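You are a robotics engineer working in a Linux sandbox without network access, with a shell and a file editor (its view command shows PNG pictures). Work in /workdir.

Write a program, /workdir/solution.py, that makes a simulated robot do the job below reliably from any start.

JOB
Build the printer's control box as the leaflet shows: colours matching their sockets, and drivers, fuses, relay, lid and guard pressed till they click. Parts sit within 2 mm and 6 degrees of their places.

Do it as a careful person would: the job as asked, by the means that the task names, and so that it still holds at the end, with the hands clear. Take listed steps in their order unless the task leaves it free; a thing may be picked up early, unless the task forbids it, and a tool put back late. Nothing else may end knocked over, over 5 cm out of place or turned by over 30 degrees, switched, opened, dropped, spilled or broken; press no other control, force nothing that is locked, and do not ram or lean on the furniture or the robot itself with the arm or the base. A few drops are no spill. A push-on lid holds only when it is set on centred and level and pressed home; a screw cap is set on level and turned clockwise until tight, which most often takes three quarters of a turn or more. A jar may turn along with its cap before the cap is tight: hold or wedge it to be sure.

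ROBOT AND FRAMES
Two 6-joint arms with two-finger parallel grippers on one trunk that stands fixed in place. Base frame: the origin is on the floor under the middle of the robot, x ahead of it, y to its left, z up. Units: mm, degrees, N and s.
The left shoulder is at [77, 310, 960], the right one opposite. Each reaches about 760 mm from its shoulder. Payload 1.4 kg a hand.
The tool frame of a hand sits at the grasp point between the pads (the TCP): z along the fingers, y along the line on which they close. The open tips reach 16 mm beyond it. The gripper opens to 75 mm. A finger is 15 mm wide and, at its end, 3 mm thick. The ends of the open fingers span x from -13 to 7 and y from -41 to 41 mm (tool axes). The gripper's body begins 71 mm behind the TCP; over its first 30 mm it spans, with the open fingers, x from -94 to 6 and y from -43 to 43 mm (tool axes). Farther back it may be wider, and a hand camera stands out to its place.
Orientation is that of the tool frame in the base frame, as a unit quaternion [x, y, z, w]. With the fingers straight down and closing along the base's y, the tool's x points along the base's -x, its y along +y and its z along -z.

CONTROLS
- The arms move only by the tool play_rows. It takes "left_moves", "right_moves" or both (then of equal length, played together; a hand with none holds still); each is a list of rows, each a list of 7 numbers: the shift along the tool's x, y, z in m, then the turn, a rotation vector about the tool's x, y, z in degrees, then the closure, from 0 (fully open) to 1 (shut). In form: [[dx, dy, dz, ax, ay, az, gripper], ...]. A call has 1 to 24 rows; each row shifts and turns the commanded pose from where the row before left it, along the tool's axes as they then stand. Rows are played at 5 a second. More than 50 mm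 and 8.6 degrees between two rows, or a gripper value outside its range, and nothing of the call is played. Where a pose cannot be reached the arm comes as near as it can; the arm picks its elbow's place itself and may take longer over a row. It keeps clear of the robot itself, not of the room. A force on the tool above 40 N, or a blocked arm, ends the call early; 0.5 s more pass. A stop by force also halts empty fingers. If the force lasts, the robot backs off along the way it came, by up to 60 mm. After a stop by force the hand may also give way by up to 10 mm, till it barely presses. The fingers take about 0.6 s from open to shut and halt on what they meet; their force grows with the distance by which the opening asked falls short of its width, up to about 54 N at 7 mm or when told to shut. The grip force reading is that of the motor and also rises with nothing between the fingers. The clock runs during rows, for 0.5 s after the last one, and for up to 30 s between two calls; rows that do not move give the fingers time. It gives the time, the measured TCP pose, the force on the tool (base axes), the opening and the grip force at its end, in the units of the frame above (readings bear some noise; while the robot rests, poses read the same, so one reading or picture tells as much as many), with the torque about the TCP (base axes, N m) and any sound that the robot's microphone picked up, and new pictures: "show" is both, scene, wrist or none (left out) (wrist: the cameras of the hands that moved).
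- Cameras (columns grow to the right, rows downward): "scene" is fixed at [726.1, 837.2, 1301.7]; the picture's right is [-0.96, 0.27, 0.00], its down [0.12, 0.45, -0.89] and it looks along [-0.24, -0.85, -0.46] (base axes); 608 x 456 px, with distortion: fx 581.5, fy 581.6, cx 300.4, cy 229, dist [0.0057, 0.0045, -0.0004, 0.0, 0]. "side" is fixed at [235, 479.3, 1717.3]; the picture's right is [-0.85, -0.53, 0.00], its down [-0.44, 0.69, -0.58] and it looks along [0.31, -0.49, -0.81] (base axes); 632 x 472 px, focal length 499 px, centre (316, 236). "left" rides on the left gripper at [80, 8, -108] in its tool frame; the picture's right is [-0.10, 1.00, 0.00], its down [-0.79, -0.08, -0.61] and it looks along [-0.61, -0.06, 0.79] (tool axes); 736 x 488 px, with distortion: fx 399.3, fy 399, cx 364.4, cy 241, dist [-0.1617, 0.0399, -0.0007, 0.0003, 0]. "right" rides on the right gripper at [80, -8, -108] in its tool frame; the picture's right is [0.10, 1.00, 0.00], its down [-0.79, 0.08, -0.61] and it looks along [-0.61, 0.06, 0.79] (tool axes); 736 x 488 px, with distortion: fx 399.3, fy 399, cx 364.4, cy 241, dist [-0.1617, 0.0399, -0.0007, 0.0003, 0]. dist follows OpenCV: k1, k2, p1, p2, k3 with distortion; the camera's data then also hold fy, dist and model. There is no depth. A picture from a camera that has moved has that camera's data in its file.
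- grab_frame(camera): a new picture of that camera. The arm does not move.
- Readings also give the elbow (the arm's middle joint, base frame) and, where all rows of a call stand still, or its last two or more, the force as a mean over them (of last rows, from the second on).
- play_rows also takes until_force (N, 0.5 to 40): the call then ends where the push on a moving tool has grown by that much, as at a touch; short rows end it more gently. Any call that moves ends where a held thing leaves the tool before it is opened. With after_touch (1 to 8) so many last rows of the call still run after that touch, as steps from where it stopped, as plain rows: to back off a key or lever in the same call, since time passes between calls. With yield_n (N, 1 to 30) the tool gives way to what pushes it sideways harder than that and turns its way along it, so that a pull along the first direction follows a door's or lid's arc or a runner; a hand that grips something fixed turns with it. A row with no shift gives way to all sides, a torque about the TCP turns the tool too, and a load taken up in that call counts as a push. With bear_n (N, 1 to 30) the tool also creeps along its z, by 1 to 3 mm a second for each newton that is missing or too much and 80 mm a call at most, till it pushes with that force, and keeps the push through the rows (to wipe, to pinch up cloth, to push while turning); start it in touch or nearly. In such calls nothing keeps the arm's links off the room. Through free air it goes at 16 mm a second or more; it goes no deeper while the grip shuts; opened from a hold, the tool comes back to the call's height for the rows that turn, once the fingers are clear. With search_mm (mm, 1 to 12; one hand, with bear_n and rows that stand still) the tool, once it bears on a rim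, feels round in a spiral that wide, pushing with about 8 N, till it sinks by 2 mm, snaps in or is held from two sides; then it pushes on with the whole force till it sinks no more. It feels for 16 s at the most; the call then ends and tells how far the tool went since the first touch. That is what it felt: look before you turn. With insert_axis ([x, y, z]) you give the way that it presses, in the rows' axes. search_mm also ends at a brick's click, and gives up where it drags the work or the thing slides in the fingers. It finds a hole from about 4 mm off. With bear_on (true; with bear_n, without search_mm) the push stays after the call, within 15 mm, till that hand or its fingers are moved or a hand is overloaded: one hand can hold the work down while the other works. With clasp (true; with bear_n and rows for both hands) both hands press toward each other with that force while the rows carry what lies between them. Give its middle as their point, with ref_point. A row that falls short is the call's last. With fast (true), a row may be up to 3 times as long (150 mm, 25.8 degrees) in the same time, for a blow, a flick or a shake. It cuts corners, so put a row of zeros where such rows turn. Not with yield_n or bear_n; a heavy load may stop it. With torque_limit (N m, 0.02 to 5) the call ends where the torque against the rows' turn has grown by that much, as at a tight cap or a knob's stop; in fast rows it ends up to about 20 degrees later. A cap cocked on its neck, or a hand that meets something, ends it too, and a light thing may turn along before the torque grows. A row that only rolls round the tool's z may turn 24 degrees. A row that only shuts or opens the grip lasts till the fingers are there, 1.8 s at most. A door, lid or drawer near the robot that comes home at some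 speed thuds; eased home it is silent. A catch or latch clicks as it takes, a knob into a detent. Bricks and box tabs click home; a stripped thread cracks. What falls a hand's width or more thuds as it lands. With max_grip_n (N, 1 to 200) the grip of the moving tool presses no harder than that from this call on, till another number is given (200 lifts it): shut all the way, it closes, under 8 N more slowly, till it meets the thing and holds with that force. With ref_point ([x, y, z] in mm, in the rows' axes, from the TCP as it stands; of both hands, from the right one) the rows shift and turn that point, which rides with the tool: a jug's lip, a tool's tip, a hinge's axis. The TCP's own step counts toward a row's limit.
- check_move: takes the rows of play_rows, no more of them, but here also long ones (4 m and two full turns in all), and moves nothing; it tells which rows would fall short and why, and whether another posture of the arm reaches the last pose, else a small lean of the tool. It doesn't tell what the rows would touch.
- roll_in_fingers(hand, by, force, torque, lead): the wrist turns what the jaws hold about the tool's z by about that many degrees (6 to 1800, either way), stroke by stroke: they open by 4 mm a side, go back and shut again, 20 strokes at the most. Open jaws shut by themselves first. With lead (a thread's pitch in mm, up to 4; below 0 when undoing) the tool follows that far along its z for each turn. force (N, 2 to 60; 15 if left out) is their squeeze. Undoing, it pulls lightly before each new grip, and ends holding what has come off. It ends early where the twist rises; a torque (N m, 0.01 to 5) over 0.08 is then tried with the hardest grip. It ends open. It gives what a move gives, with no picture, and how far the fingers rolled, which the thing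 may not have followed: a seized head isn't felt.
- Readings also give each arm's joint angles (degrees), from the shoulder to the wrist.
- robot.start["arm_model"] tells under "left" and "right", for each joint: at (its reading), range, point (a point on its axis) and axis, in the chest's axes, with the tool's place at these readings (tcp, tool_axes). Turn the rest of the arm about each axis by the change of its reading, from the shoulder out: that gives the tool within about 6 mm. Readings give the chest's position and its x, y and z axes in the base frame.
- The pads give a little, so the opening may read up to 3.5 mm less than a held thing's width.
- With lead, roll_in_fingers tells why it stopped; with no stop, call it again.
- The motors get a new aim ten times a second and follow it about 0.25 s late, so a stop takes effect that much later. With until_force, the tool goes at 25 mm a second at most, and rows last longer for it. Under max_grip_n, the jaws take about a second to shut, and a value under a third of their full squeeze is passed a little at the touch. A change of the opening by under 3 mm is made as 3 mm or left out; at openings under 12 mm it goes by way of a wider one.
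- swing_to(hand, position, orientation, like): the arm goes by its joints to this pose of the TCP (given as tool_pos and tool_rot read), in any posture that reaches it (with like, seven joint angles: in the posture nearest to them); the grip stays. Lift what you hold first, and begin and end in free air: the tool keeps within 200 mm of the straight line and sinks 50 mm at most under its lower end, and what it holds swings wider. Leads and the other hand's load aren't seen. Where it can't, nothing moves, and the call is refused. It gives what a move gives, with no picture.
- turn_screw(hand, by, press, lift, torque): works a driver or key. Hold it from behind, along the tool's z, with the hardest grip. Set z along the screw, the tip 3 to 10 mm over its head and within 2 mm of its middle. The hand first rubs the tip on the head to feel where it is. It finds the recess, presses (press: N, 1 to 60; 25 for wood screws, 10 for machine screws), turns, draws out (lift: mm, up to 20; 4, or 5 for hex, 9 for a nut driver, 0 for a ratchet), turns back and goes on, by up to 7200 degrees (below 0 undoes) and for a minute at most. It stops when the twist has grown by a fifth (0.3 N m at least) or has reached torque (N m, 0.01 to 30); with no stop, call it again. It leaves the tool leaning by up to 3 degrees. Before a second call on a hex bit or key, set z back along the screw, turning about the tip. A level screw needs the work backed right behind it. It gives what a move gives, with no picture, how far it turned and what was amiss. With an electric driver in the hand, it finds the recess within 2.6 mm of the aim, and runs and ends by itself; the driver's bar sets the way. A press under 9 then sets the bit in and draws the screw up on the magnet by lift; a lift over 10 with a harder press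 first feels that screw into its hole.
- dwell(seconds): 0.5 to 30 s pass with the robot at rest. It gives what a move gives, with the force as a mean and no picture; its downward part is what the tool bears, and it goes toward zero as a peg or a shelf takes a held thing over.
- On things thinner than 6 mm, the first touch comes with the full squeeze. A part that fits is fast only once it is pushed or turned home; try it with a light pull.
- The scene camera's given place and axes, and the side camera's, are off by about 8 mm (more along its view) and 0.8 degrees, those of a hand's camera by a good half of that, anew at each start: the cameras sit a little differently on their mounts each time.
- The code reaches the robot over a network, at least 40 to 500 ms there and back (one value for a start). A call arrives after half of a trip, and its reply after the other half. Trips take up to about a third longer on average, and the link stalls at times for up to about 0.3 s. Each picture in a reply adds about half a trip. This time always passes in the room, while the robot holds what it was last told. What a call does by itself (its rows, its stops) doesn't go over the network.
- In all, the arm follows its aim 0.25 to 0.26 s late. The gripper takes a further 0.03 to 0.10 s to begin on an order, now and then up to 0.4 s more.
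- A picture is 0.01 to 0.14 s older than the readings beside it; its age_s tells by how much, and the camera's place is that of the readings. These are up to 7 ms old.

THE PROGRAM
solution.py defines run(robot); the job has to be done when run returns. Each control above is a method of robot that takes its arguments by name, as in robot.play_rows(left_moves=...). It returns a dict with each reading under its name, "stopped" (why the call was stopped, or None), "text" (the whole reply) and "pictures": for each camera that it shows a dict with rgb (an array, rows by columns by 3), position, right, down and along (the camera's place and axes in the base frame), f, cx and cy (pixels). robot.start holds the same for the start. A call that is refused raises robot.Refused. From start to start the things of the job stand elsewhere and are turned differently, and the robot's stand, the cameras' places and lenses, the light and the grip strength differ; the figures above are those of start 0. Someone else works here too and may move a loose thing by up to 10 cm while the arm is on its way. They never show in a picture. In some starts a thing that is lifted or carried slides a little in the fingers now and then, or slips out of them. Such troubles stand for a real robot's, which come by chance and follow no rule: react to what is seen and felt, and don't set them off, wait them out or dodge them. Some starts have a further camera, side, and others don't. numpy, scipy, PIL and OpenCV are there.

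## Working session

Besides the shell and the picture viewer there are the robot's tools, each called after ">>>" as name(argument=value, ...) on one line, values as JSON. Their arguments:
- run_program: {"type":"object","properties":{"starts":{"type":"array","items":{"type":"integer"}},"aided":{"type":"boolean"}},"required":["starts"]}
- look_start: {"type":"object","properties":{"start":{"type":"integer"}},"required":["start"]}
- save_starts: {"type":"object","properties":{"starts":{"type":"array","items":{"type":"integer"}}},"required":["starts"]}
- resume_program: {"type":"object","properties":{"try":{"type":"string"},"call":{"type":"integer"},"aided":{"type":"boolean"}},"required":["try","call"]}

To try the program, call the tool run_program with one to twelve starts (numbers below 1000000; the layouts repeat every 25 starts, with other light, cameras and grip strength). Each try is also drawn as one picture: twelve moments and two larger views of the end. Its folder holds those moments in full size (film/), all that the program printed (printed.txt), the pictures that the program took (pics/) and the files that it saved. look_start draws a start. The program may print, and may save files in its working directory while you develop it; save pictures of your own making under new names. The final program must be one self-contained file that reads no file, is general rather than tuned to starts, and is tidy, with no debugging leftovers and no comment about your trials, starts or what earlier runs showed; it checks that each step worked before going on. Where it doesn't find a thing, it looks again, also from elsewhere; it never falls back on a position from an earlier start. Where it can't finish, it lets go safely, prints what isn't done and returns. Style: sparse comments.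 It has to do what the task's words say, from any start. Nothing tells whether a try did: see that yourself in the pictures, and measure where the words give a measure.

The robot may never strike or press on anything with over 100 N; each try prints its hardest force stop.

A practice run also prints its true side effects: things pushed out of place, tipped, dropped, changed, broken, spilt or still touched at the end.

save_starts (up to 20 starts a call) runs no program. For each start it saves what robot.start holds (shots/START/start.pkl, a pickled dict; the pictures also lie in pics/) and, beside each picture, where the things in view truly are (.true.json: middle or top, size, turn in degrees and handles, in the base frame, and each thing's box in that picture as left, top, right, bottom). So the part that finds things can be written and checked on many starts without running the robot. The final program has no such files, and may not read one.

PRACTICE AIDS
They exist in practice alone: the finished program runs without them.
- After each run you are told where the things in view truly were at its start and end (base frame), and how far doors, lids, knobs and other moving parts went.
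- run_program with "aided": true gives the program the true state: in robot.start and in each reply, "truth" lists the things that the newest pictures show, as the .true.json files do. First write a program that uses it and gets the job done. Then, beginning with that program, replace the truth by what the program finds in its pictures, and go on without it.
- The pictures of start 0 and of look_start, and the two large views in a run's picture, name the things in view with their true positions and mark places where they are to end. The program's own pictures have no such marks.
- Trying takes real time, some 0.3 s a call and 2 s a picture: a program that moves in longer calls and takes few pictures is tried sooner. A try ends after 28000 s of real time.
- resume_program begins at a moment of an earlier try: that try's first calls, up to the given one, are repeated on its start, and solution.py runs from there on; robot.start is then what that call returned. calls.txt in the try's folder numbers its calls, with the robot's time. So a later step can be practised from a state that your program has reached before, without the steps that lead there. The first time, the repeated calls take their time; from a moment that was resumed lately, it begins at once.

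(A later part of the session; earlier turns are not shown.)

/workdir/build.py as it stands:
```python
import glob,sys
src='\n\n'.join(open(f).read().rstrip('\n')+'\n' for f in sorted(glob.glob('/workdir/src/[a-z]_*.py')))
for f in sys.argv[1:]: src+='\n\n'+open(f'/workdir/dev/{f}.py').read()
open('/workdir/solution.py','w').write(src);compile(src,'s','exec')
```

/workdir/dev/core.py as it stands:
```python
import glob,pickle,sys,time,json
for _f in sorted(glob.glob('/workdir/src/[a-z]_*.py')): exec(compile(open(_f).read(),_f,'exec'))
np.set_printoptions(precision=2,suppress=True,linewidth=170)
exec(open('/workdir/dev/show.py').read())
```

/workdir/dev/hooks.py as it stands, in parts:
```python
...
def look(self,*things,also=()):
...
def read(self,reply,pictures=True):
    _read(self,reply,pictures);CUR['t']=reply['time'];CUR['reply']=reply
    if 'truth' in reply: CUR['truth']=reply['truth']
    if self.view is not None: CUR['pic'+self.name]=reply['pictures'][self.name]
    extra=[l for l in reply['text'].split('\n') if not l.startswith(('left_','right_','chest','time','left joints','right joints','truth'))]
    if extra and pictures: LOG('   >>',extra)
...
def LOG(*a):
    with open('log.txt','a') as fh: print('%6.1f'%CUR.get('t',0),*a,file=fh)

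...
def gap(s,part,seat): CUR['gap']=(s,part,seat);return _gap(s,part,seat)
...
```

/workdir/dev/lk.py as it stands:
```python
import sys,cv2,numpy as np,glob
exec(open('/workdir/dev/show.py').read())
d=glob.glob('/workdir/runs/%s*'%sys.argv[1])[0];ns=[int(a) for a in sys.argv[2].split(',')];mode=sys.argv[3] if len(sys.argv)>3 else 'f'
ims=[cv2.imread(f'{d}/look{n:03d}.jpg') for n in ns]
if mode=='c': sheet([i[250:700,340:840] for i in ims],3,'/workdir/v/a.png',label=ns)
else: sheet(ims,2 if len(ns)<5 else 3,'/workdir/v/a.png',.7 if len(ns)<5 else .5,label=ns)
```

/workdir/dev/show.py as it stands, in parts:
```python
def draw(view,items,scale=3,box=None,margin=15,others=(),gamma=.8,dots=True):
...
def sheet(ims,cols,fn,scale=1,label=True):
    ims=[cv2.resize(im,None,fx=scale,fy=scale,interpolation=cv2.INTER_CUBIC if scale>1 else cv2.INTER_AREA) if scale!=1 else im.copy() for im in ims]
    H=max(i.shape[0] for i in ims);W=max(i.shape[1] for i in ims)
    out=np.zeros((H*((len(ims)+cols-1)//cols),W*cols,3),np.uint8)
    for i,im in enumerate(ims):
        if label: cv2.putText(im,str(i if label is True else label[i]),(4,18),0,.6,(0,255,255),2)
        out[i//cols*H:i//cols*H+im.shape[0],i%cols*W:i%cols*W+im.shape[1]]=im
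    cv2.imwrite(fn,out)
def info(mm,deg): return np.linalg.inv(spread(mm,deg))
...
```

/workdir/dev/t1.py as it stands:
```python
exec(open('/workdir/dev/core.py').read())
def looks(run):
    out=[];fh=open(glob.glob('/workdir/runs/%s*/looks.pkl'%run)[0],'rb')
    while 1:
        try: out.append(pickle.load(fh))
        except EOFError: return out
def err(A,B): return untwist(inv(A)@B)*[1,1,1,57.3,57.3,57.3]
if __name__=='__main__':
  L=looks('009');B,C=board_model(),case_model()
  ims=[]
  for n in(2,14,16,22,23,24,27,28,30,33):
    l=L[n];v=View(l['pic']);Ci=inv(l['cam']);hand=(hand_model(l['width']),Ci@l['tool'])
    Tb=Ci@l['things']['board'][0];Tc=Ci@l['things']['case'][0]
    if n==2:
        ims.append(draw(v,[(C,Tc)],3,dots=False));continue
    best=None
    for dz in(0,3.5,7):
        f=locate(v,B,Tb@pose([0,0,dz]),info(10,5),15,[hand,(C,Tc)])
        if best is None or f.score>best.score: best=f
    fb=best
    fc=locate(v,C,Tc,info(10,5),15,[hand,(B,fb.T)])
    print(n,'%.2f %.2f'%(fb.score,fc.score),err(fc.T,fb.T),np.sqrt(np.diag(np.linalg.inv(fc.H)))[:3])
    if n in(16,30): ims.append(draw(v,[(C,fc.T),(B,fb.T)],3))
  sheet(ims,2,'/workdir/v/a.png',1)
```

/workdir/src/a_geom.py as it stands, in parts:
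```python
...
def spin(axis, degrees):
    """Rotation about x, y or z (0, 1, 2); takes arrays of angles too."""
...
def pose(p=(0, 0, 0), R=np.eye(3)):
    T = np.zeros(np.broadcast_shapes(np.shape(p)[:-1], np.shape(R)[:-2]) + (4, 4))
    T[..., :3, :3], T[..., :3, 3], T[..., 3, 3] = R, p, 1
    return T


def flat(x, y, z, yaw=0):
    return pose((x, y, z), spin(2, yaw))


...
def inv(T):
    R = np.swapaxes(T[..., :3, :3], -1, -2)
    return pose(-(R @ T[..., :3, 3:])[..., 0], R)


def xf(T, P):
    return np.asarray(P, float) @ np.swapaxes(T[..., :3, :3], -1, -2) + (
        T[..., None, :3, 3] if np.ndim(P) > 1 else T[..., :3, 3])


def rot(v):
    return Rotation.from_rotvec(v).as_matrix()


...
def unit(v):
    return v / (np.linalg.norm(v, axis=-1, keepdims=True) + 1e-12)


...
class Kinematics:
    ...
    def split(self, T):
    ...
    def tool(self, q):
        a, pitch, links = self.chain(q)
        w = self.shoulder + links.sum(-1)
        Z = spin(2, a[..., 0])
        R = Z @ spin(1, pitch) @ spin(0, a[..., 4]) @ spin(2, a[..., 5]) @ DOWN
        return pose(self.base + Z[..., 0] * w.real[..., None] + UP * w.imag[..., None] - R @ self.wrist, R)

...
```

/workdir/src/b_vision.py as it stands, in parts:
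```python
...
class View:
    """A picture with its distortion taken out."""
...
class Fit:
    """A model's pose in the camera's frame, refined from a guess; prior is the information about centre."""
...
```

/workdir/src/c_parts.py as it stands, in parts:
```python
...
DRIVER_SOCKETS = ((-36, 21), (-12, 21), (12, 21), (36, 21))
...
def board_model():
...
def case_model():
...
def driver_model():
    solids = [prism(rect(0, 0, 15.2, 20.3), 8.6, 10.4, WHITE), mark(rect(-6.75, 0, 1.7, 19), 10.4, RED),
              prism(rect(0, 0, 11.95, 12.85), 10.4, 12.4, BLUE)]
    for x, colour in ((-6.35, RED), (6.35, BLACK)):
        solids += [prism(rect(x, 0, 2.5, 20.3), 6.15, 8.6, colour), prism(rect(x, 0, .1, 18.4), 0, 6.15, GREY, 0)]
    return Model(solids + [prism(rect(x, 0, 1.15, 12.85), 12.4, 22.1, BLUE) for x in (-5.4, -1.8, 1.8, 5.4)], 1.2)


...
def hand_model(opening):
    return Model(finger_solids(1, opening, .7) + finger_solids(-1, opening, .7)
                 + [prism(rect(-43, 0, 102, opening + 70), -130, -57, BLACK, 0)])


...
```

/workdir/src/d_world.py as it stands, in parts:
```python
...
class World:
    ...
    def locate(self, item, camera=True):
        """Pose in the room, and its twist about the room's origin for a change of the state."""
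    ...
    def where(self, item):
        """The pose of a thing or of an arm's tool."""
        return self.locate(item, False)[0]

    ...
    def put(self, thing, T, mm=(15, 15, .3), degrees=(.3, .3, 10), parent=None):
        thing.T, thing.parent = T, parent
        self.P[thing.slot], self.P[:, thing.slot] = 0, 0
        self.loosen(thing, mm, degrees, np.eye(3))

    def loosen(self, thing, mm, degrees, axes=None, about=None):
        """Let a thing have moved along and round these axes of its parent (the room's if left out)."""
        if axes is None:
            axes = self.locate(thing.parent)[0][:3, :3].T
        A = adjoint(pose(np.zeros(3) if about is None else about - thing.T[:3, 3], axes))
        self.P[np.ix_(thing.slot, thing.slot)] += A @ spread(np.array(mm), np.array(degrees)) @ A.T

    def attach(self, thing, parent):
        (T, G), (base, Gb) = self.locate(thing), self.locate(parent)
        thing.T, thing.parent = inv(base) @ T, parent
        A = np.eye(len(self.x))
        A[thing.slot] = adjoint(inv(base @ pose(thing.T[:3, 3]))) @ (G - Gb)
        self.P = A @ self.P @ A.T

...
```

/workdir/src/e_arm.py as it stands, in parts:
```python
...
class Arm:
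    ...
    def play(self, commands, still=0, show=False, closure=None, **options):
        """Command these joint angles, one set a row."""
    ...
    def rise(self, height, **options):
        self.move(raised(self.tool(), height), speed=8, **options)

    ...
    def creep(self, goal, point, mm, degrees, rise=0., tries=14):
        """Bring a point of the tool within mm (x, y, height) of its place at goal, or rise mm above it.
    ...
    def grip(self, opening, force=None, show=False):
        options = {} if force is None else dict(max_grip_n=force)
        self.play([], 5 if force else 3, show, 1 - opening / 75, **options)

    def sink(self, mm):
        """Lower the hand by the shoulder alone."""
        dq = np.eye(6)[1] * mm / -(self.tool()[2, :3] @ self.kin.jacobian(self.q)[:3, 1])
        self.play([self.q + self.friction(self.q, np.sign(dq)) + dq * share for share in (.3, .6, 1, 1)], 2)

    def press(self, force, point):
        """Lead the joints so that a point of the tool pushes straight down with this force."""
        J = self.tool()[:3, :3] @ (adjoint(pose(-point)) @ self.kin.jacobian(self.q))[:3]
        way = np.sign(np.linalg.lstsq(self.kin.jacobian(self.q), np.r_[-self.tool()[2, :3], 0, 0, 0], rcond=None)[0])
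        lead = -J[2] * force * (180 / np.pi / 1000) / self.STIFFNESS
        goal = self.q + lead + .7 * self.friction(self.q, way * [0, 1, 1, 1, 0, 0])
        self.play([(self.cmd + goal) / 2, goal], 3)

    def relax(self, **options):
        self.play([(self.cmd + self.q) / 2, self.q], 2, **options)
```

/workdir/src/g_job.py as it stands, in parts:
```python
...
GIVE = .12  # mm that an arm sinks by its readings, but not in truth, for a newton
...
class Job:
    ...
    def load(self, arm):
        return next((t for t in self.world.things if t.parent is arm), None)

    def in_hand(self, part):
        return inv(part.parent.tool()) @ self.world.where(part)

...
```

```bash
cd /workdir; cut -c1-200 runs/013_start6/log.txt
```

```text
   0.0 True True [ 0.29  1.82 -5.97  0.01 -0.   -0.  ]
   1.1 True True [ 1.   -5.2  -1.35  0.   -0.   -0.  ]
  10.3   look000 l board 0.67,s6 n738; driver 1 -; driver 2 -; driver 3 -; driver 4 -; red fuse -; yellow fuse -; case 0.66,s2 n421
  14.5   look001 l board 0.75,s1 n932; driver 1 -; driver 2 0.69,s1 n218; driver 3 -; driver 4 0.70,s0 n187; red fuse -; yellow fuse -; case 0.69,s1 n288
  24.1   look002 r lid 0.89,s2 n290; fan -; guard 0.95,s0 n56; case 0.71,s4 n458
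  28.0   look003 r lid 0.82,s2 n332; fan -; guard 0.94,s0 n171; case 0.68,s1 n362
  28.0 PLAN case left w 3.0 tilt 6 6 [ 48.  57.  66.  56.  84. -37.] [ 56.  44.  91.  45.  84. -37.] to [325. -35. 750.] yaw -98 up 1.00 cpu 0.1
  39.8   look004 l case 0.68,s4 n315
  43.2   look005 l case 0.59,s2 n375
  46.2   look006 l case 0.57,s1/0.56,s1/0.57,s0 n347
  50.5   creep True 2
  55.2   look007 l case 0.58,s2/0.57,s0/0.58,s0 n318
  55.2  took case 2.4 [ 0.69 -0.26  0.68 -0.43  0.09 -0.13]
  59.7   look008 l case 0.58,s5/0.59,s0/0.59,s0 n318
  64.7   creep True 1
  66.5   sink  [-0.93  1.61  4.17]
  72.8   look009 l case 0.59,s7/0.59,s7/0.59,s1 n381
  72.8  set case [-3.48 -1.01 -2.52 -0.28 -0.05  0.05]
  72.8 PLAN board left w 20 tilt 6 6 [ 24.  38. 100.  41.  91.  31.] [48. 46. 83. 50. 92. 46.] to [325. -31. 759.] yaw -97 up 1.00 cpu 0.0
  80.5   look010 l board 0.73,s5 n918
  83.9   look011 l case NO 0.56,s9 n146; board 0.72,s1 n777
  87.4   look012 l case NO 0.46,s16 n123; board 0.67,s1 n638
  89.5   creep True 1
  94.5   look013 l board 0.60,s1 n661
  94.5  took board 19.2 [ 0.09 -0.66  0.18 -0.24 -0.31  0.01]
  98.7   look014 l board 0.62,s0 n662; case 0.61,s9 n223
 101.6   look015 l board 0.63,s0 n659; case 0.67,s1 n279
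 114.6   creep True 9
 115.4   look016 l board 0.63,s1 n657; case 0.70,s1 n290
 127.9   creep True 9
 128.7   look017 l board 0.65,s1 n657; case 0.69,s1 n296
 128.7  lined board (0, 0) [ 0.82  0.59  9.32 -0.27 -0.47  0.01]
 130.6   sink [-0.77 -0.32  4.58] [-1.4   1.49  1.41]
 132.2   press 1.5 3.24 [-0.8 -0.2] [ 0.22 -0.22  0.69]
 133.8   press 2.5 -0.07 [-1.44 -0.51] [ 0.47 -1.05  3.05]
 139.9   look018 l case 0.71,s0 n367; board 0.64,s1 n825
 139.9 DONE board False [-0.24 -0.35  0.21  0.12  0.19  0.03]
 139.9 PLAN driver 1 left w 12 tilt 6 6 [ 11.  28. 118.  33.  90.  17.] [42. 46. 83. 50. 92. 40.] to [350.   1. 763.] yaw -98 up 1.00 cpu 0.0
 145.0   look019 l driver 1 0.71,s0 n183
 148.3   look020 l driver 1 0.75,s1 n186
 151.5   look021 l driver 1 0.78,s0 n180
 155.0   creep True 2
 159.9   look022 l driver 1 0.84,s0 n113
 159.9  took driver 1 10.8 [-0.21  0.99 -0.26  0.25  0.46  0.38]
 164.2   look023 l driver 1 0.68,s0 n116; board 0.61,s2 n922
 167.1   look024 l driver 1 0.70,s0 n114; board 0.57,s0 n868
 182.8   creep True 11
 183.6   look025 l driver 1 0.61,s0 n114; board 0.55,s3 n868
 186.5   creep True 2
 187.3   look026 l driver 1 0.62,s0 n114; board 0.54,s2 n864
 191.5   creep True 3
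 192.3   look027 l driver 1 0.64,s0 n114; board 0.57,s0 n860
 193.8   creep True 1
 194.6   look028 l driver 1 0.64,s0 n114; board 0.56,s0 n862
 194.6  lined driver 1 (0, 0) [ 0.55  0.54 10.11 -0.37 -0.19  0.49]
 196.5   sink [-0.59 -0.27  6.81] [-0.71  0.46  1.83]
 198.1   press 3 6.46 [-1.   -0.27] [ 0.14 -0.35  3.2 ]
 199.6   press 6 4.92 [-1.19 -0.39] [ 1.19 -0.95  7.61]
 201.2   press 10 4.04 [-1.85 -0.5 ] [ 0.77 -0.49 11.79]
 202.8    >> ['heard: snap']
 202.8   press 14 0.56 [-2.33 -0.3 ] [ 0.33 -0.59 15.02]
 209.1   look029 l board 0.61,s0 n864; driver 1 0.67,s3 n184
 209.1 DONE driver 1 True [ 0.14 -0.2   0.28 -0.08 -0.95  0.5 ]
 209.1 PLAN driver 2 left w 12 tilt 6 6 [ 9. 39. 99. 41. 90. 15.] [45. 49. 77. 53. 92. 42.] to [347. -23. 763.] yaw -98 up 1.00 cpu 0.0
 213.9   look030 l driver 2 0.70,s0 n183
 217.0   look031 l driver 2 0.79,s0 n184
 220.1   look032 l driver 2 0.81,s0 n181
 221.7   creep True 1
 226.6   look033 l driver 2 0.78,s0 n102
 226.6  took driver 2 10.8 [-0.07  0.64  0.42 -0.44  0.21 -0.15]
 231.5   look034 l driver 2 0.72,s0 n111; board 0.62,s1 n799
 234.3   look035 l driver 2 0.65,s0 n111; board 0.56,s1 n794
 244.1   creep True 7
 244.8   look036 l driver 2 0.64,s0 n110; board 0.59,s1 n785
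 255.0   creep True 7
 255.8   look037 l driver 2 0.64,s0 n110; board 0.58,s0 n793
 255.8  lined driver 2 (0, 0) [ 0.93  0.71  9.76 -0.31 -0.44 -0.02]
 257.7   sink [-0.45  0.27  6.91] [-0.7   0.58  2.5 ]
 259.3   press 3 6.45 [-0.73  0.36] [-0.37  0.1   3.28]
 260.8   press 6 5.68 [-0.89  0.22] [ 0.98 -0.46  7.47]
 262.4   press 10 5.20 [-1.55  0.19] [ 1.28 -1.3  13.31]
 264.0   press 14 3.83 [-1.88  0.32] [ 1.19 -0.84 16.79]
 265.6    >> ['heard: snap']
 265.6   press 18 0.55 [-2.19  0.05] [ 0.25 -0.37 19.75]
 271.7   look038 l board 0.60,s0 n779; driver 2 0.65,s2 n182
 271.7 DONE driver 2 True [ 0.16 -0.06  0.6  -0.14 -1.17 -0.18]
 271.7 PLAN driver 3 left w 12 tilt 6 6 [  4.  27. 120.  32.  89.  10.] [47. 53. 70. 57. 92. 45.] to [344. -47. 763.] yaw -98 up 1.00 cpu 0.0
 276.9   look039 l driver 3 0.71,s1 n183
 280.2   look040 l driver 3 0.78,s0 n182
 283.1   look041 l driver 3 0.79,s1 n181
 286.4   creep True 2
 291.4   look042 l driver 3 0.82,s1 n120
 291.4  took driver 3 10.8 [ 0.03 -0.33 -0.54 -0.78 -0.15  0.05]
 296.7   look043 l driver 3 0.68,s0 n129; board 0.59,s1 n730
 299.5   look044 l driver 3 0.61,s0 n130; board 0.55,s1 n679
 302.5   creep True 2
 303.2   look045 l driver 3 0.67,s0 n128; board 0.56,s2 n695
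 306.1   creep True 2
 306.9   look046 l driver 3 0.68,s0 n126; board 0.55,s1 n693
 306.9  lined driver 3 (0, 0) [ 0.87  0.45 10.23 -0.1   0.13  0.37]
 308.8   sink [-0.6  -0.43  6.2 ] [-1.07  2.01  2.94]
 310.4   press 3 6.14 [-0.89 -0.5 ] [0.25 0.1  3.56]
 311.9   press 6 5.40 [-0.97 -0.48] [0.42 0.28 6.75]
 313.5   press 10 3.65 [-1.77 -0.64] [ 0.83 -0.19 11.64]
 315.1    >> ['heard: snap']
 315.1   press 14 0.09 [-2.16 -0.52] [ 0.52  0.96 15.88]
 321.6   look047 l board 0.56,s0 n709; driver 3 0.65,s2 n184
 321.6 DONE driver 3 True [ 0.15 -0.29  0.27 -0.13 -0.33  0.49]
 321.6 PLAN driver 4 left w 12 tilt 6 6 [  3.  38. 101.  40.  89.   9.] [49. 57. 62. 61. 92. 47.] to [341. -71. 763.] yaw -98 up 1.00 cpu 0.0
 327.0   look048 l driver 4 0.70,s0 n181
 330.1   look049 l driver 4 0.76,s0 n181
 333.2   look050 l driver 4 0.80,s1 n187
 341.9   creep True 6
 346.7   look051 l driver 4 0.82,s1 n105
 346.7  took driver 4 10.8 [ 0.12  0.57  0.36 -0.19 -0.27 -0.09]
 352.2   look052 l driver 4 0.67,s1 n125; board 0.57,s1 n660
 355.0   look053 l driver 4 0.62,s0 n106; board 0.56,s1 n607
 366.2   creep True 8
 367.0   look054 l driver 4 0.61,s0 n109; board 0.55,s1 n605
 376.7   creep True 7
 377.5   look055 l driver 4 0.62,s0 n113; board 0.54,s0 n606
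 377.5  lined driver 4 (0, 0) [ 0.34  0.06  9.23 -0.01  0.08  0.39]
 379.4   sink [-0.36 -0.64  6.61] [0.05 0.44 2.15]
 381.0   press 3 4.50 [-0.1   0.66] [-0.05  0.29  4.2 ]
 382.5   press 6 3.89 [-0.57  0.89] [0.52 0.32 7.53]
 384.1   press 10 2.80 [-1.09  0.86] [ 0.65 -0.38 12.06]
 385.8   press 14 1.90 [-1.34  0.78] [ 1.12 -0.39 16.48]
 387.4   press 18 0.16 [-2.01  0.6 ] [ 1.96 -0.71 21.37]
 388.9   press 22 -1.01 [-3.53 -0.66] [ 1.81 -0.38 25.49]
 390.5   press 26 -4.79 [-5.28 -2.19] [ 1.23  0.27 28.81]
 392.1   press 28 -5.45 [-5.35 -2.24] [ 1.86 -0.2  31.69]
 398.6   look056 l board 0.58,s0 n561; driver 4 0.56,s3/0.58,s4/0.65,s4 n184
 398.6 DONE driver 4 False [-0.47  1.49 -0.14  1.55  0.07  0.63]
 398.6 PLAN red fuse left w 6.3 tilt 3 7 [ -4.  30. 116.  36.  89.   2.] [45. 38. 99. 41. 91. 42.] to [309.   7. 760.] yaw -98 up 1.00 cpu 0.0
 405.5   look057 l red fuse 0.77,s0 n51
 408.8   look058 l red fuse 0.83,s0 n51
 411.7   look059 l red fuse 0.77,s0 n49
 414.9   creep True 2
 419.9   look060 l red fuse -
 419.9 TROUBLE the red fuse has slipped
```

```bash
cd /workdir && rm -f v/a.png; python dev/lk.py 013 47,55,56,58,59,60 c; ls runs/013_start6/film
```

```text
00_0s.png
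01_28s.png
02_52s.png
03_80s.png
04_108s.png
05_128s.png
06_164s.png
07_194s.png
08_244s.png
09_302s.png
10_355s.png
11_420s.png
```

View /workdir/v/a.png

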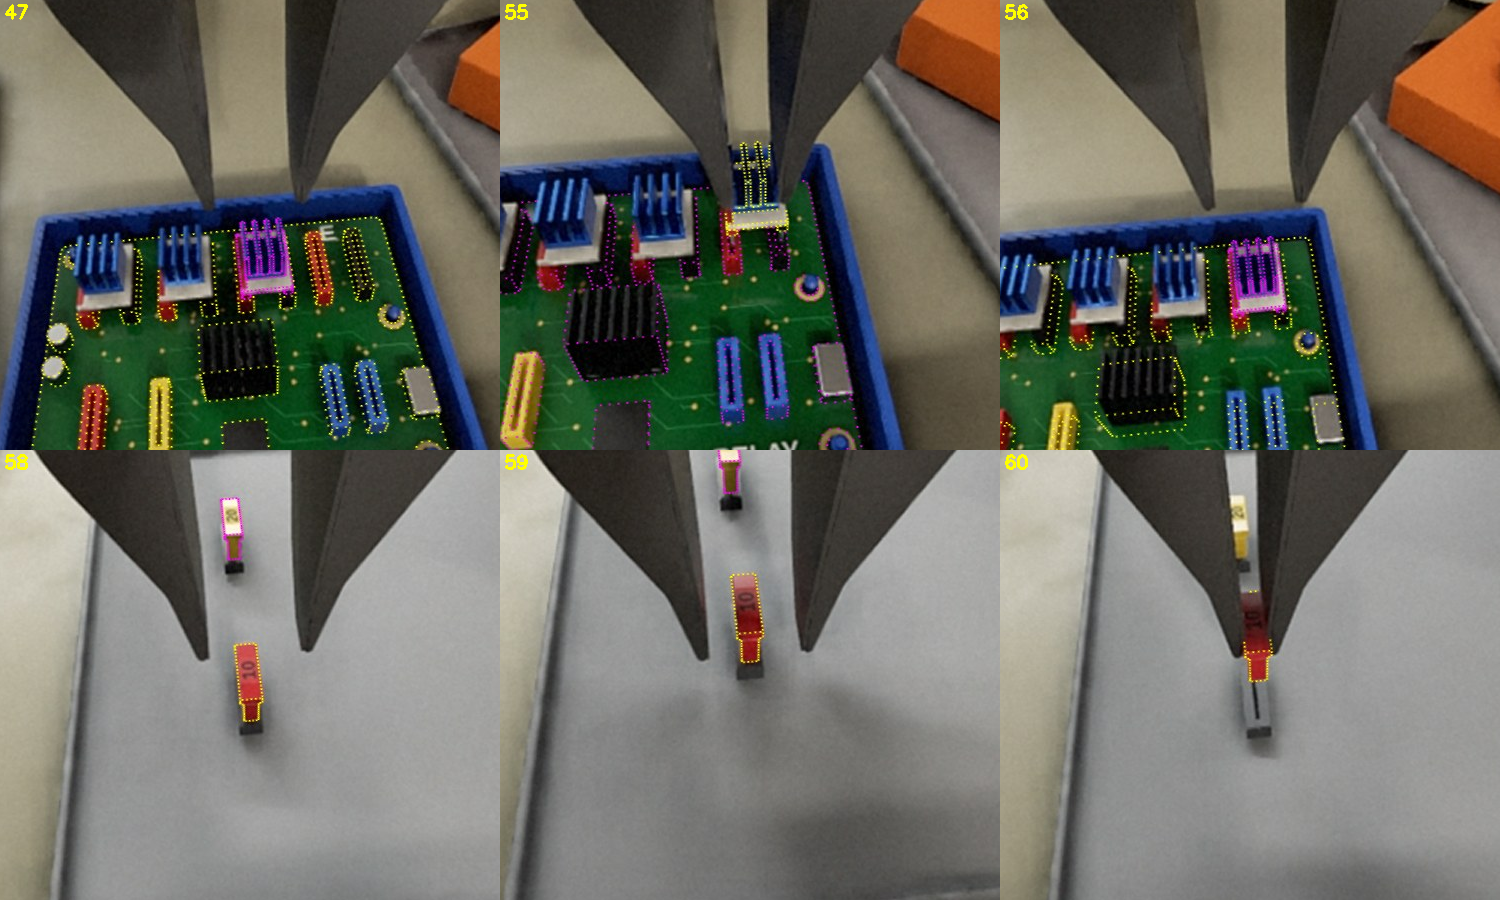

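```bash
cd /workdir && grep -n "" runs/013_start6/calls.txt | sed -n '1,3p;176,198p' | cut -c1-150
cat >> dev/hooks.py <<'E'

import sys, types, io
class _Counter:
    def __init__(s,robot): s.r=robot;s.n=0;s.start=robot.start;s.Refused=robot.Refused
    def __getattr__(s,k):
        f=getattr(s.r,k)
        def g(**a): s.n+=1;return f(**a)
        return g
def save_state(job,tag):
    sys.modules[__name__]=types.SimpleNamespace(**globals())
    class P(pickle.Pickler):
        def persistent_id(s,o): return 'robot' if o is job.robot else 'view' if isinstance(o,View) else None
    with open('state_%03d_%s.pkl'%(job.robot.n,tag.replace(' ','')),'wb') as fh: P(fh).dump(job)
def load_state(fn,robot):
    class U(pickle.Unpickler):
        def persistent_load(s,p): return robot if p=='robot' else None
        def find_class(s,m,n): return globals()[n] if m.startswith('<') else super().find_class(m,n)
    return U(open(fn,'rb')).load()
E
cat > dev/x6.py <<'E'
def run(robot):
    print(sorted(robot.start.keys()))
    try: st=pickle.load(open('/workdir/shots/6/start.pkl','rb'))
    except Exception as e: print('no file',e);return
    fh=open('/workdir/runs/013_start6/looks.pkl','rb')
    for i in range(56): l=pickle.load(fh)
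    now=robot.start;robot=_Counter(robot);robot.start=st
    j=Job(robot);w=j.world;a=j.left;w.x=l['x'];a.read(now);a.cmd=a.q;a.closure=1.;a.seen_at=a.q;w.P*=.001
    for t in w.things:
        if t.name in l['things'] and t.name!='tray': w.put(t,l['things'][t.name][0],.2,.2)
    for t in w.things:
        if t.name in l['things'] and t.name!='tray':
            p=l['things'][t.name][1]
            if p: w.attach(t,a if p=='left' else next(u for u in w.things if u.name==p))
    d=j.drivers[3];seat=d.seat;point=j.in_hand(d)[:3,3]
    a.sink(j.gap(d,seat)[2,3]-d.depth+1)
    def shot():
        a.play([],1,show=True);a.look();save_state(j,'p')
    for f in(3,6,10,14,18):
        a.press(f,point);shot()
    a.relax();shot()
    a.grip(20);shot();w.attach(d,j.board);a.rise(14);shot()
    w.loosen(d,(.5,.5,2),2);a.play([],1,show=True);a.look(j.board,d);LOG('gap',j.gap(d,seat)[:3,3])
    a.grip(4);tip=np.array([0,0,16.])
    R=a.tool()[:3,:3];top=xf(w.where(j.board)@seat,[0,0,22.1+4])
    a.creep(pose(top-R@tip,R),tip,(.7,.7,.8),(2,2,3),2.5);shot()
    a.sink(4);a.clicked=False
    for f in(3,8,14,18,22,26,28):
        a.press(f,tip);LOG('tip',xf(inv(w.where(j.board)@seat)@a.tool(),tip)-[0,0,22.1-GIVE*f]);shot()
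        if a.clicked: break
    a.relax();a.rise(30,show=True,closure=0);a.look(j.board,d)
E
python build.py show hooks aid x6
```

```text
1:1 1.1 s swing_to
2:2 2.1 s swing_to
3:3 6.7 s play_rows
176:176 368.5 s play_rows
177:177 369.9 s play_rows
178:178 371.2 s play_rows
179:179 372.6 s play_rows
180:180 374.0 s play_rows
181:181 375.3 s play_rows
182:182 376.7 s play_rows
183:183 377.5 s play_rows
184:184 379.4 s play_rows
185:185 381.0 s play_rows
186:186 382.5 s play_rows
187:187 384.1 s play_rows
188:188 385.8 s play_rows
189:189 387.4 s play_rows
190:190 388.9 s play_rows
191:191 390.5 s play_rows
192:192 392.1 s play_rows
193:193 393.8 s play_rows
194:194 395.4 s play_rows
195:195 398.6 s play_rows
196:196 404.8 s play_rows
197:197 405.5 s play_rows
198:198 408.8 s play_rows
```

>>> resume_program(try="013_start6", call=183, aided=true)

```text
start 6: the program ran to its end; ended at 436 s after 44 calls; force stops 0; side effects: none; picture: runs/014_start6/film.png
truly, at the start (base frame, mm): controller case middle [411.0, -39.0, 761.0], turned -89.0 degrees; main board middle [387.0, 133.0, 765.0], turned -88.0 degrees; case fan middle [334.0, -430.0, 759.0], turned 150.0 degrees; stepper driver middle [347.0, 271.0, 765.0], turned -88.0 degrees; stepper driver middle [348.0, 229.0, 765.0], turned -88.0 degrees; stepper driver middle [412.0, 274.0, 765.0], turned -88.0 degrees; stepper driver middle [413.0, 232.0, 765.0], turned -88.0 degrees; blade fuse middle [345.0, 319.0, 764.0], turned -88.0 degrees; blade fuse middle [410.0, 321.0, 764.0], turned -88.0 degrees; relay middle [483.0, -507.0, 758.0], turned 98.0 degrees; case lid middle [384.0, -217.0, 781.0], turned 33.0 degrees; fan guard middle [361.0, -335.0, 758.0], turned -51.0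 degrees; board tray middle [379.0, 210.0, 755.0], turned -88.0 degrees; lid tray middle [370.0, -301.0, 754.0], turned -86.0 degrees; brass insert middle [530.0, 290.0, 772.0], slid to 0.0 (shut 0.0, open 3.0); sensor block middle [530.0, 290.0, 761.0], turned -82.0 degrees
truly, at the end (base frame, mm): controller case middle [327.0, -27.0, 761.0], turned -95.0 degrees; main board middle [327.0, -26.0, 772.0], turned -95.0 degrees; case fan middle [334.0, -430.0, 759.0], turned 150.0 degrees; stepper driver middle [347.0, -40.0, 776.0], turned -95.0 degrees; stepper driver middle [351.0, 8.0, 776.0], turned -95.0 degrees; stepper driver middle [344.0, -63.0, 778.0], turned -95.0 degrees; stepper driver middle [349.0, -16.0, 776.0], turned -95.0 degrees; blade fuse middle [345.0, 319.0, 764.0], turned -88.0 degrees; blade fuse middle [410.0, 321.0, 764.0], turned -88.0 degrees; relay middle [483.0, -507.0, 758.0], turned 98.0 degrees; case lid middle [384.0, -217.0, 781.0], turned 33.0 degrees; fan guard middle [361.0, -335.0, 758.0], turned -51.0 degrees; lid tray middle [370.0, -301.0, 754.0], turned -86.0 degrees; red lead middle [383.0, -570.0, 752.0]; board tray middle [379.0, 210.0, 755.0], turned -88.0 degrees; soldering iron cord middle [606.0, -228.0, 756.0]
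truly, parts that move: brass insert slides from 0 (shut) to 3 (open) mm: 0 at the start, 0 to 0 on the way, 0 at the end
['arm_model', 'chest axes', 'chest position', "left joints allow a turn about the tool's z of", 'left_elbow', 'left_ft_force', 'left_grasp_force', 'left_grip_width', 'left_joint angles', 'left_mean force', 'left_moment', 'left_tool_pos', 'left_tool_rot', 'pictures', 'right_elbow', 'right_ft_force', 'right_grasp_force', 'right_grip_width', 'right_joint angles', 'right_mean force', 'right_moment', 'right_tool_pos', 'right_tool_rot', 'stopped', 'text', 'time', 'truth']
```

```bash
cd /workdir; ls runs | tail -2; cat runs/014*/log.txt | cut -c1-200
```

```text
013_start6
014_start6
 379.6   sink [-0.69 -0.21  6.41] [-1.52  1.89  2.21]
 381.1   press 3 4.95 [-0.65  1.15] [ 0.48 -0.27  3.06]
 381.9   look000 l 
 383.6   press 6 3.45 [-0.77  1.1 ] [0.41 0.2  8.47]
 384.3   look001 l 
 385.9   press 10 2.84 [-1.    0.79] [ 0.38  0.38 11.31]
 386.7   look002 l 
 388.4   press 14 0.55 [-1.46  1.02] [ 1.6  -0.78 16.51]
 389.1   look003 l 
 390.8   press 18 0.17 [-1.94  1.18] [ 0.66  0.56 21.25]
 391.5   look004 l 
 393.7   look005 l 
 395.7   look006 l 
 399.2   look007 l 
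 400.0   look008 l board 0.55,s1 n598; driver 4 0.59,s13/0.59,s11/0.39,s1 n184
 400.0 gap [0.19 0.73 0.91]
 412.1   creep True 7
 412.9   look009 l 
 414.8   sink [0.19 0.73 0.91] [-0.63  0.81  1.13]
 416.3   press 3 1.27 [0.19 0.73] [0.3  0.2  6.87]
 416.3 tip [-0.14  0.82 -1.67]
 417.1   look010 l 
 418.7   press 8 1.87 [0.19 0.73] [ 1.   -0.81 12.37]
 418.7 tip [-0.56  0.55 -1.55]
 419.5   look011 l 
 421.2   press 14 2.59 [0.19 0.73] [ 1.95 -1.07 19.05]
 421.2 tip [-1.13  0.57 -1.42]
 421.9   look012 l 
 423.6   press 18 3.07 [0.19 0.73] [ 0.37  0.23 21.22]
 423.6 tip [-1.39  0.56 -1.45]
 424.3   look013 l 
 426.0   press 22 3.55 [0.19 0.73] [ 0.87  0.26 25.32]
 426.0 tip [-2.95 -1.31 -2.95]
 426.7   look014 l 
 428.4   press 26 4.03 [0.19 0.73] [ 1.38 -0.19 28.97]
 428.4 tip [-4.23 -2.06 -5.51]
 429.2   look015 l 
 430.8   press 28 4.27 [0.19 0.73] [ 1.69 -0.32 30.9 ]
 430.8 tip [-4.7  -2.38 -7.4 ]
 431.6   look016 l 
 436.4   look017 l board 0.09,s0/0.22,s46/0.53,s5 n538; driver 4 0.67,s3 n194
```

```bash
cd /workdir && rm -f v/a.png; cat > dev/raw.py <<'E'
exec(open('/workdir/dev/t1.py').read().split("if __name__")[0])
L=looks(sys.argv[1]);ns=[int(a) for a in sys.argv[2].split(',')];box=[int(a) for a in sys.argv[3].split(',')] if len(sys.argv)>3 else [270,60,610,330]
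sc=float(sys.argv[4]) if len(sys.argv)>4 else 1.3
sheet([draw(View(L[n]['pic']),[],sc,box) for n in ns],int(1800//((box[2]-box[0])*sc)),'/workdir/v/a.png',label=ns)
E
python dev/raw.py 014 0,1,3,4,5,6,9,10,12,14,15,16 330,100,670,350
```

```text
(no output)
```

View /workdir/v/a.png

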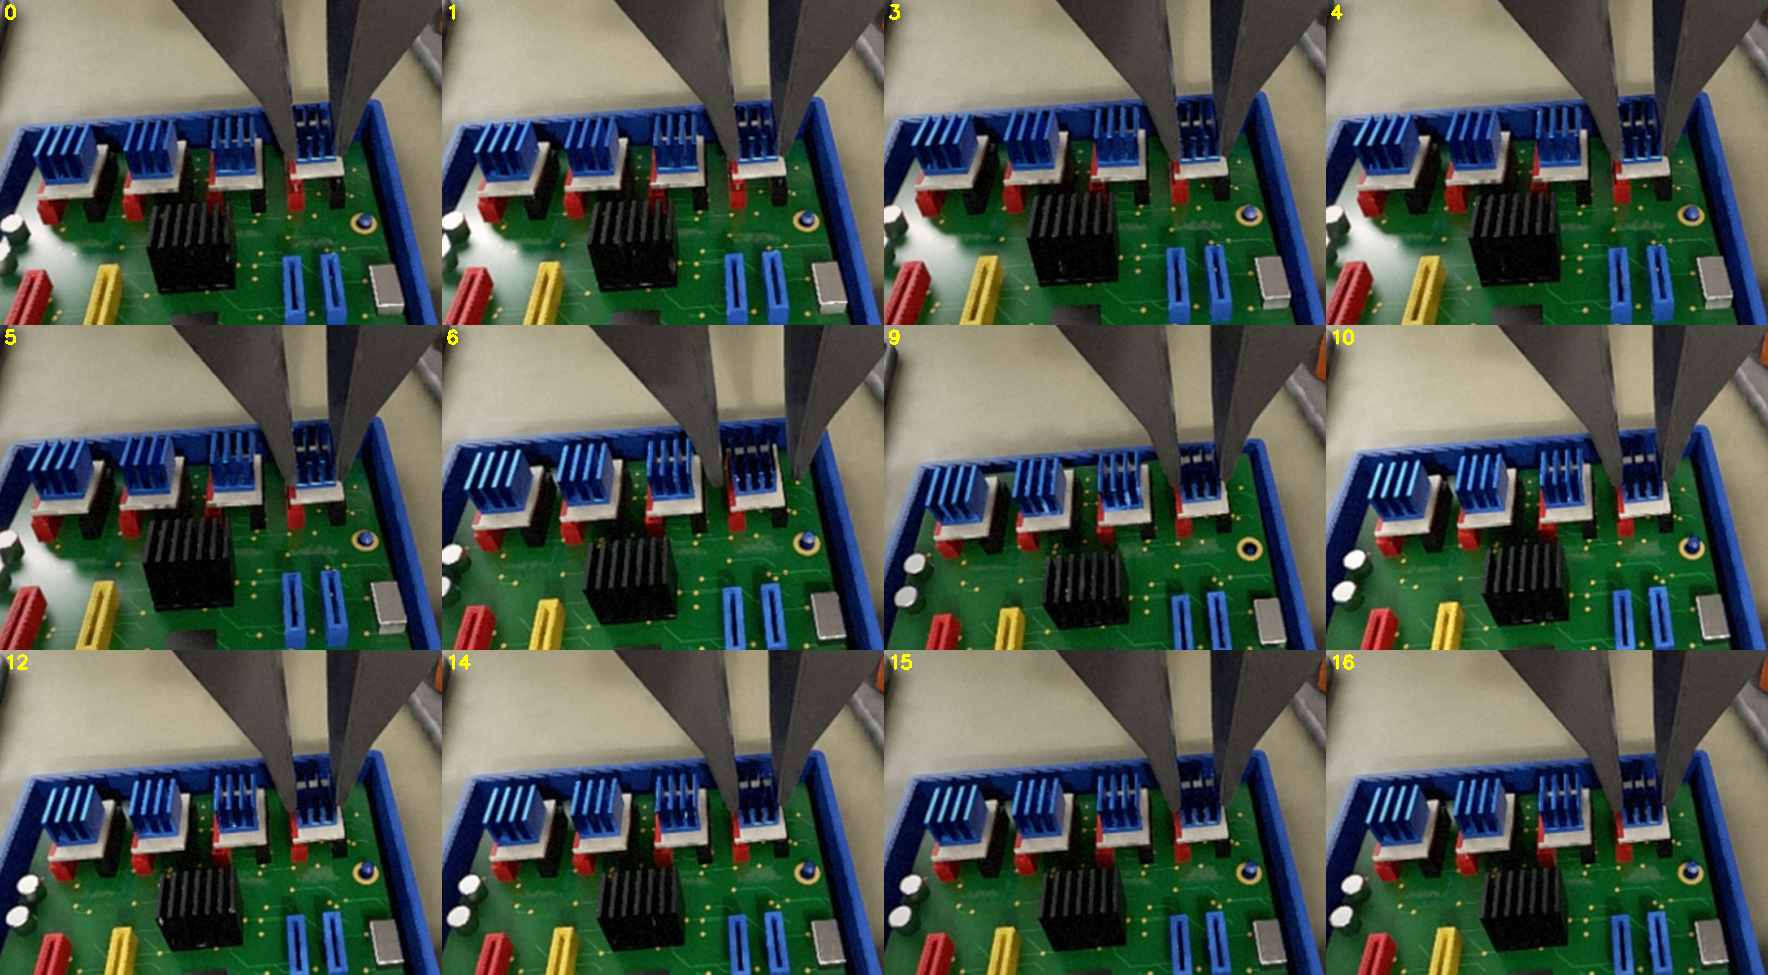

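```bash
cd /workdir && cat > dev/t19.py <<'E'
exec(open('/workdir/dev/t1.py').read().split("if __name__")[0])
L=looks(sys.argv[1]);B,C,D=board_model(),case_model(),driver_model();ims=[]
for n in map(int,sys.argv[2].split(',')):
    l=L[n];v=View(l['pic']);Ci=inv(l['cam']);hand=(hand_model(l['width']),Ci@l['tool'])
    Tb=Ci@l['things']['board'][0];Tc=Ci@l['things']['case'][0]
    ds=lambda T:[(D,T@flat(x,y,3.1)) for x,y in DRIVER_SOCKETS]
    ax=unit(np.array([-99,31.5,0]));tip=lambda a:pose([49.5,4,0],rot(ax*np.radians(a)))@pose([-49.5,-4,0])
    fb=max((locate(v,B,Tb@tip(a),info(10,5),25,[hand,(C,Tc)]+ds(Tb@tip(a)),scales=(.97,1,1.03)) for a in(0,3,6,9)),key=lambda f:f.score)
    fc=max((locate(v,C,T,info(10,5),25,[hand,(B,fb.T)]+ds(fb.T),scales=(.985,1,1.015)) for T in (Tc,fb.T@flat(0,0,-11.85))),key=lambda f:f.score)
    S=ds(fb.T)[3][1];o=[hand,(B,fb.T)]+ds(fb.T)[:3]
    fd=max((Fit(v,D,S@pose([0,0,z],spin(0,a)),S@pose([0,0,z]),info((1,.5,3),5),o) for z in(0,2,4,6) for a in(-5,0,5)),key=lambda f:f.score)
    print(n,'%.2f %.2f %.2f'%(fb.score,fc.score,fd.score),'board',err(fc.T@flat(0,0,11.85),fb.T),'drv',err(S,fd.T),'case tilt',err(Tc,fc.T)[3:])
    if len(ims)<4: ims.append(draw(v,[(C,fc.T),(B,fb.T),(D,fd.T)],2.3,others=[hand]+ds(fb.T)[:3]))
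sheet(ims,2,'v/a.png')
E
rm -f v/a.png; python dev/t19.py 014 4,6,8,16,0,1,2,3,5,7,10,13
sed -i 's/a.rise(14)/a.rise(28)/; s/a.creep(pose(top-R@tip,R)/a.move(pose(top+UP*4-R@tip,R),speed=8);a.creep(pose(top-R@tip,R)/; s/a.press(f,point);shot()/a.press(f,point)/' dev/x6.py; python build.py show hooks aid x6
```

```text
4 0.54 0.72 0.56 board [ 0.21  0.35  3.54 -8.22  2.83  0.16] drv [-0.19 -0.12  2.32  7.57 -2.2   1.06] case tilt [-0.19  0.73 -0.12]
6 0.56 0.75 0.58 board [-0.11 -0.15 -0.08  0.07  0.11  0.  ] drv [ 0.18 -0.23  2.63  7.48 -3.31  0.24] case tilt [-0.17  0.21 -0.19]
8 0.56 0.75 0.62 board [-0.1  -0.23  0.05 -0.04  0.04 -0.01] drv [ 0.1  -0.18  2.67  7.99 -3.09  0.61] case tilt [-0.22  0.08 -0.06]
16 0.44 0.75 0.59 board [-0.21 -0.26 -0.03 -0.21  0.23  0.07] drv [-0.13 -0.27  2.67  8.06 -1.36  0.8 ] case tilt [-0.76  1.62 -0.73]
0 0.55 0.74 0.56 board [-0.01  0.08  3.67 -8.37  2.93  0.13] drv [-0.06 -0.16  6.23  7.96 -2.47  0.62] case tilt [-0.23  0.31 -0.08]
1 0.56 0.75 0.55 board [ 0.03  0.12  3.61 -8.37  2.9   0.13] drv [ 0.   -0.13  5.09  7.94 -2.65  0.62] case tilt [-0.25  0.37 -0.11]
2 0.56 0.73 0.56 board [ 0.07  0.13  3.67 -8.36  2.83  0.09] drv [-0.27 -0.1   4.46  7.99 -2.35  1.22] case tilt [-0.22  0.49 -0.12]
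3 0.54 0.72 0.57 board [ 0.17  0.28  3.49 -8.25  2.91  0.15] drv [-0.06 -0.1   2.39  7.81 -2.77  0.75] case tilt [-0.21  0.54 -0.11]
5 0.54 0.71 0.58 board [ 0.22  0.38  3.5  -8.33  2.82  0.13] drv [-0.14 -0.1   2.38  7.76 -2.47  0.92] case tilt [-0.22  0.17 -0.16]
7 0.56 0.75 0.61 board [-0.12 -0.22  0.01 -0.05  0.09  0.02] drv [ 0.12 -0.13  2.69  8.26 -3.15  0.68] case tilt [-0.23  0.03 -0.18]
10 0.58 0.76 0.61 board [-0.18 -0.4   0.14  0.1   0.06  0.07] drv [-0.19 -0.22  2.68  8.21 -2.28  0.65] case tilt [-0.19  0.35 -0.66]
13 0.57 0.75 0.61 board [-0.18 -0.37  0.14  0.02  0.06  0.05] drv [-0.13 -0.29  2.76  8.07 -2.15  0.44] case tilt [-0.11  0.8  -0.69]
```

>>> resume_program(try="013_start6", call=183, aided=true)

```text
start 6: the program ran to its end; ended at 421 s after 30 calls; force stops 0; side effects: none; picture: runs/015_start6/film.png
truly, at the start (base frame, mm): controller case middle [411.0, -39.0, 761.0], turned -89.0 degrees; main board middle [387.0, 133.0, 765.0], turned -88.0 degrees; case fan middle [334.0, -430.0, 759.0], turned 150.0 degrees; stepper driver middle [347.0, 271.0, 765.0], turned -88.0 degrees; stepper driver middle [348.0, 229.0, 765.0], turned -88.0 degrees; stepper driver middle [412.0, 274.0, 765.0], turned -88.0 degrees; stepper driver middle [413.0, 232.0, 765.0], turned -88.0 degrees; blade fuse middle [345.0, 319.0, 764.0], turned -88.0 degrees; blade fuse middle [410.0, 321.0, 764.0], turned -88.0 degrees; relay middle [483.0, -507.0, 758.0], turned 98.0 degrees; case lid middle [384.0, -217.0, 781.0], turned 33.0 degrees; fan guard middle [361.0, -335.0, 758.0], turned -51.0 degrees; board tray middle [379.0, 210.0, 755.0], turned -88.0 degrees; lid tray middle [370.0, -301.0, 754.0], turned -86.0 degrees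; brass insert middle [530.0, 290.0, 772.0], slid to 0.0 (shut 0.0, open 3.0); sensor block middle [530.0, 290.0, 761.0], turned -82.0 degrees
truly, at the end (base frame, mm): controller case middle [324.0, -27.0, 761.0], turned -93.0 degrees; main board middle [324.0, -26.0, 772.0], turned -93.0 degrees; case fan middle [334.0, -430.0, 759.0], turned 150.0 degrees; stepper driver middle [344.0, -39.0, 776.0], turned -93.0 degrees; stepper driver middle [347.0, 8.0, 776.0], turned -93.0 degrees; stepper driver middle [343.0, -63.0, 776.0], turned -93.0 degrees; stepper driver middle [346.0, -16.0, 776.0], turned -94.0 degrees; blade fuse middle [345.0, 319.0, 764.0], turned -88.0 degrees; blade fuse middle [410.0, 321.0, 764.0], turned -88.0 degrees; relay middle [483.0, -507.0, 758.0], turned 98.0 degrees; case lid middle [384.0, -217.0, 781.0], turned 33.0 degrees; fan guard middle [361.0, -335.0, 758.0], turned -51.0 degrees; lid tray middle [370.0, -301.0, 754.0], turned -86.0 degrees; red lead middle [383.0, -570.0, 752.0]; board tray middle [379.0, 210.0, 755.0], turned -88.0 degrees; soldering iron cord middle [606.0, -228.0, 756.0]
truly, parts that move: brass insert slides from 0 (shut) to 3 (open) mm: 0 at the start, 0 to 0 on the way, 0 at the end
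['arm_model', 'chest axes', 'chest position', "left joints allow a turn about the tool's z of", 'left_elbow', 'left_ft_force', 'left_grasp_force', 'left_grip_width', 'left_joint angles', 'left_mean force', 'left_moment', 'left_tool_pos', 'left_tool_rot', 'pictures', 'right_elbow', 'right_ft_force', 'right_grasp_force', 'right_grip_width', 'right_joint angles', 'right_mean force', 'right_moment', 'right_tool_pos', 'right_tool_rot', 'stopped', 'text', 'time', 'truth']
```

```bash
cd /workdir; cat runs/015*/log.txt | cut -c1-200 | grep -v "look... l $"
```

```text
 379.5   sink [-0.57 -0.39  6.69] [-1.29  1.99  2.21]
 381.1   press 3 4.83 [-0.36  0.96] [ 0.82 -0.2   3.58]
 382.6   press 6 3.91 [-0.39  0.8 ] [0.04 0.85 7.4 ]
 384.2   press 10 2.64 [-0.83  0.8 ] [ 1.13 -0.85 11.93]
 385.8   press 14 0.57 [-1.23  0.7 ] [ 2.28 -0.76 17.63]
 387.3   press 18 0.62 [-2.09  0.56] [ 1.7  -0.5  21.75]
 396.1   look003 l board 0.56,s1 n615; driver 4 0.62,s11 n183
 396.1 gap [0.18 0.52 1.01]
 401.6   creep True 1
 404.2   sink [0.18 0.52 1.01] [-0.18  0.52  2.33]
 405.8   press 3 1.37 [0.18 0.52] [0.   0.59 5.06]
 405.8 tip [-0.09  0.75  1.96]
 408.2   press 8 1.97 [0.18 0.52] [ 1.06 -0.25  9.93]
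 408.2 tip [0.31 3.21 0.9 ]
 410.6   press 14 2.69 [0.18 0.52] [ 1.27 -1.33 17.25]
 410.6 tip [0.33 3.46 0.94]
 413.0   press 18 3.17 [0.18 0.52] [-0.07  0.68 20.36]
 413.0 tip [0.44 3.41 0.66]
 415.4    >> ['heard: snap']
 415.4   press 22 3.65 [0.18 0.52] [ 0.99  0.15 23.95]
 415.4 tip [-0.95  4.72 -2.17]
 420.6   look010 l board 0.09,s1/0.55,s28/0.56,s4 n534; driver 4 0.66,s1 n193
```

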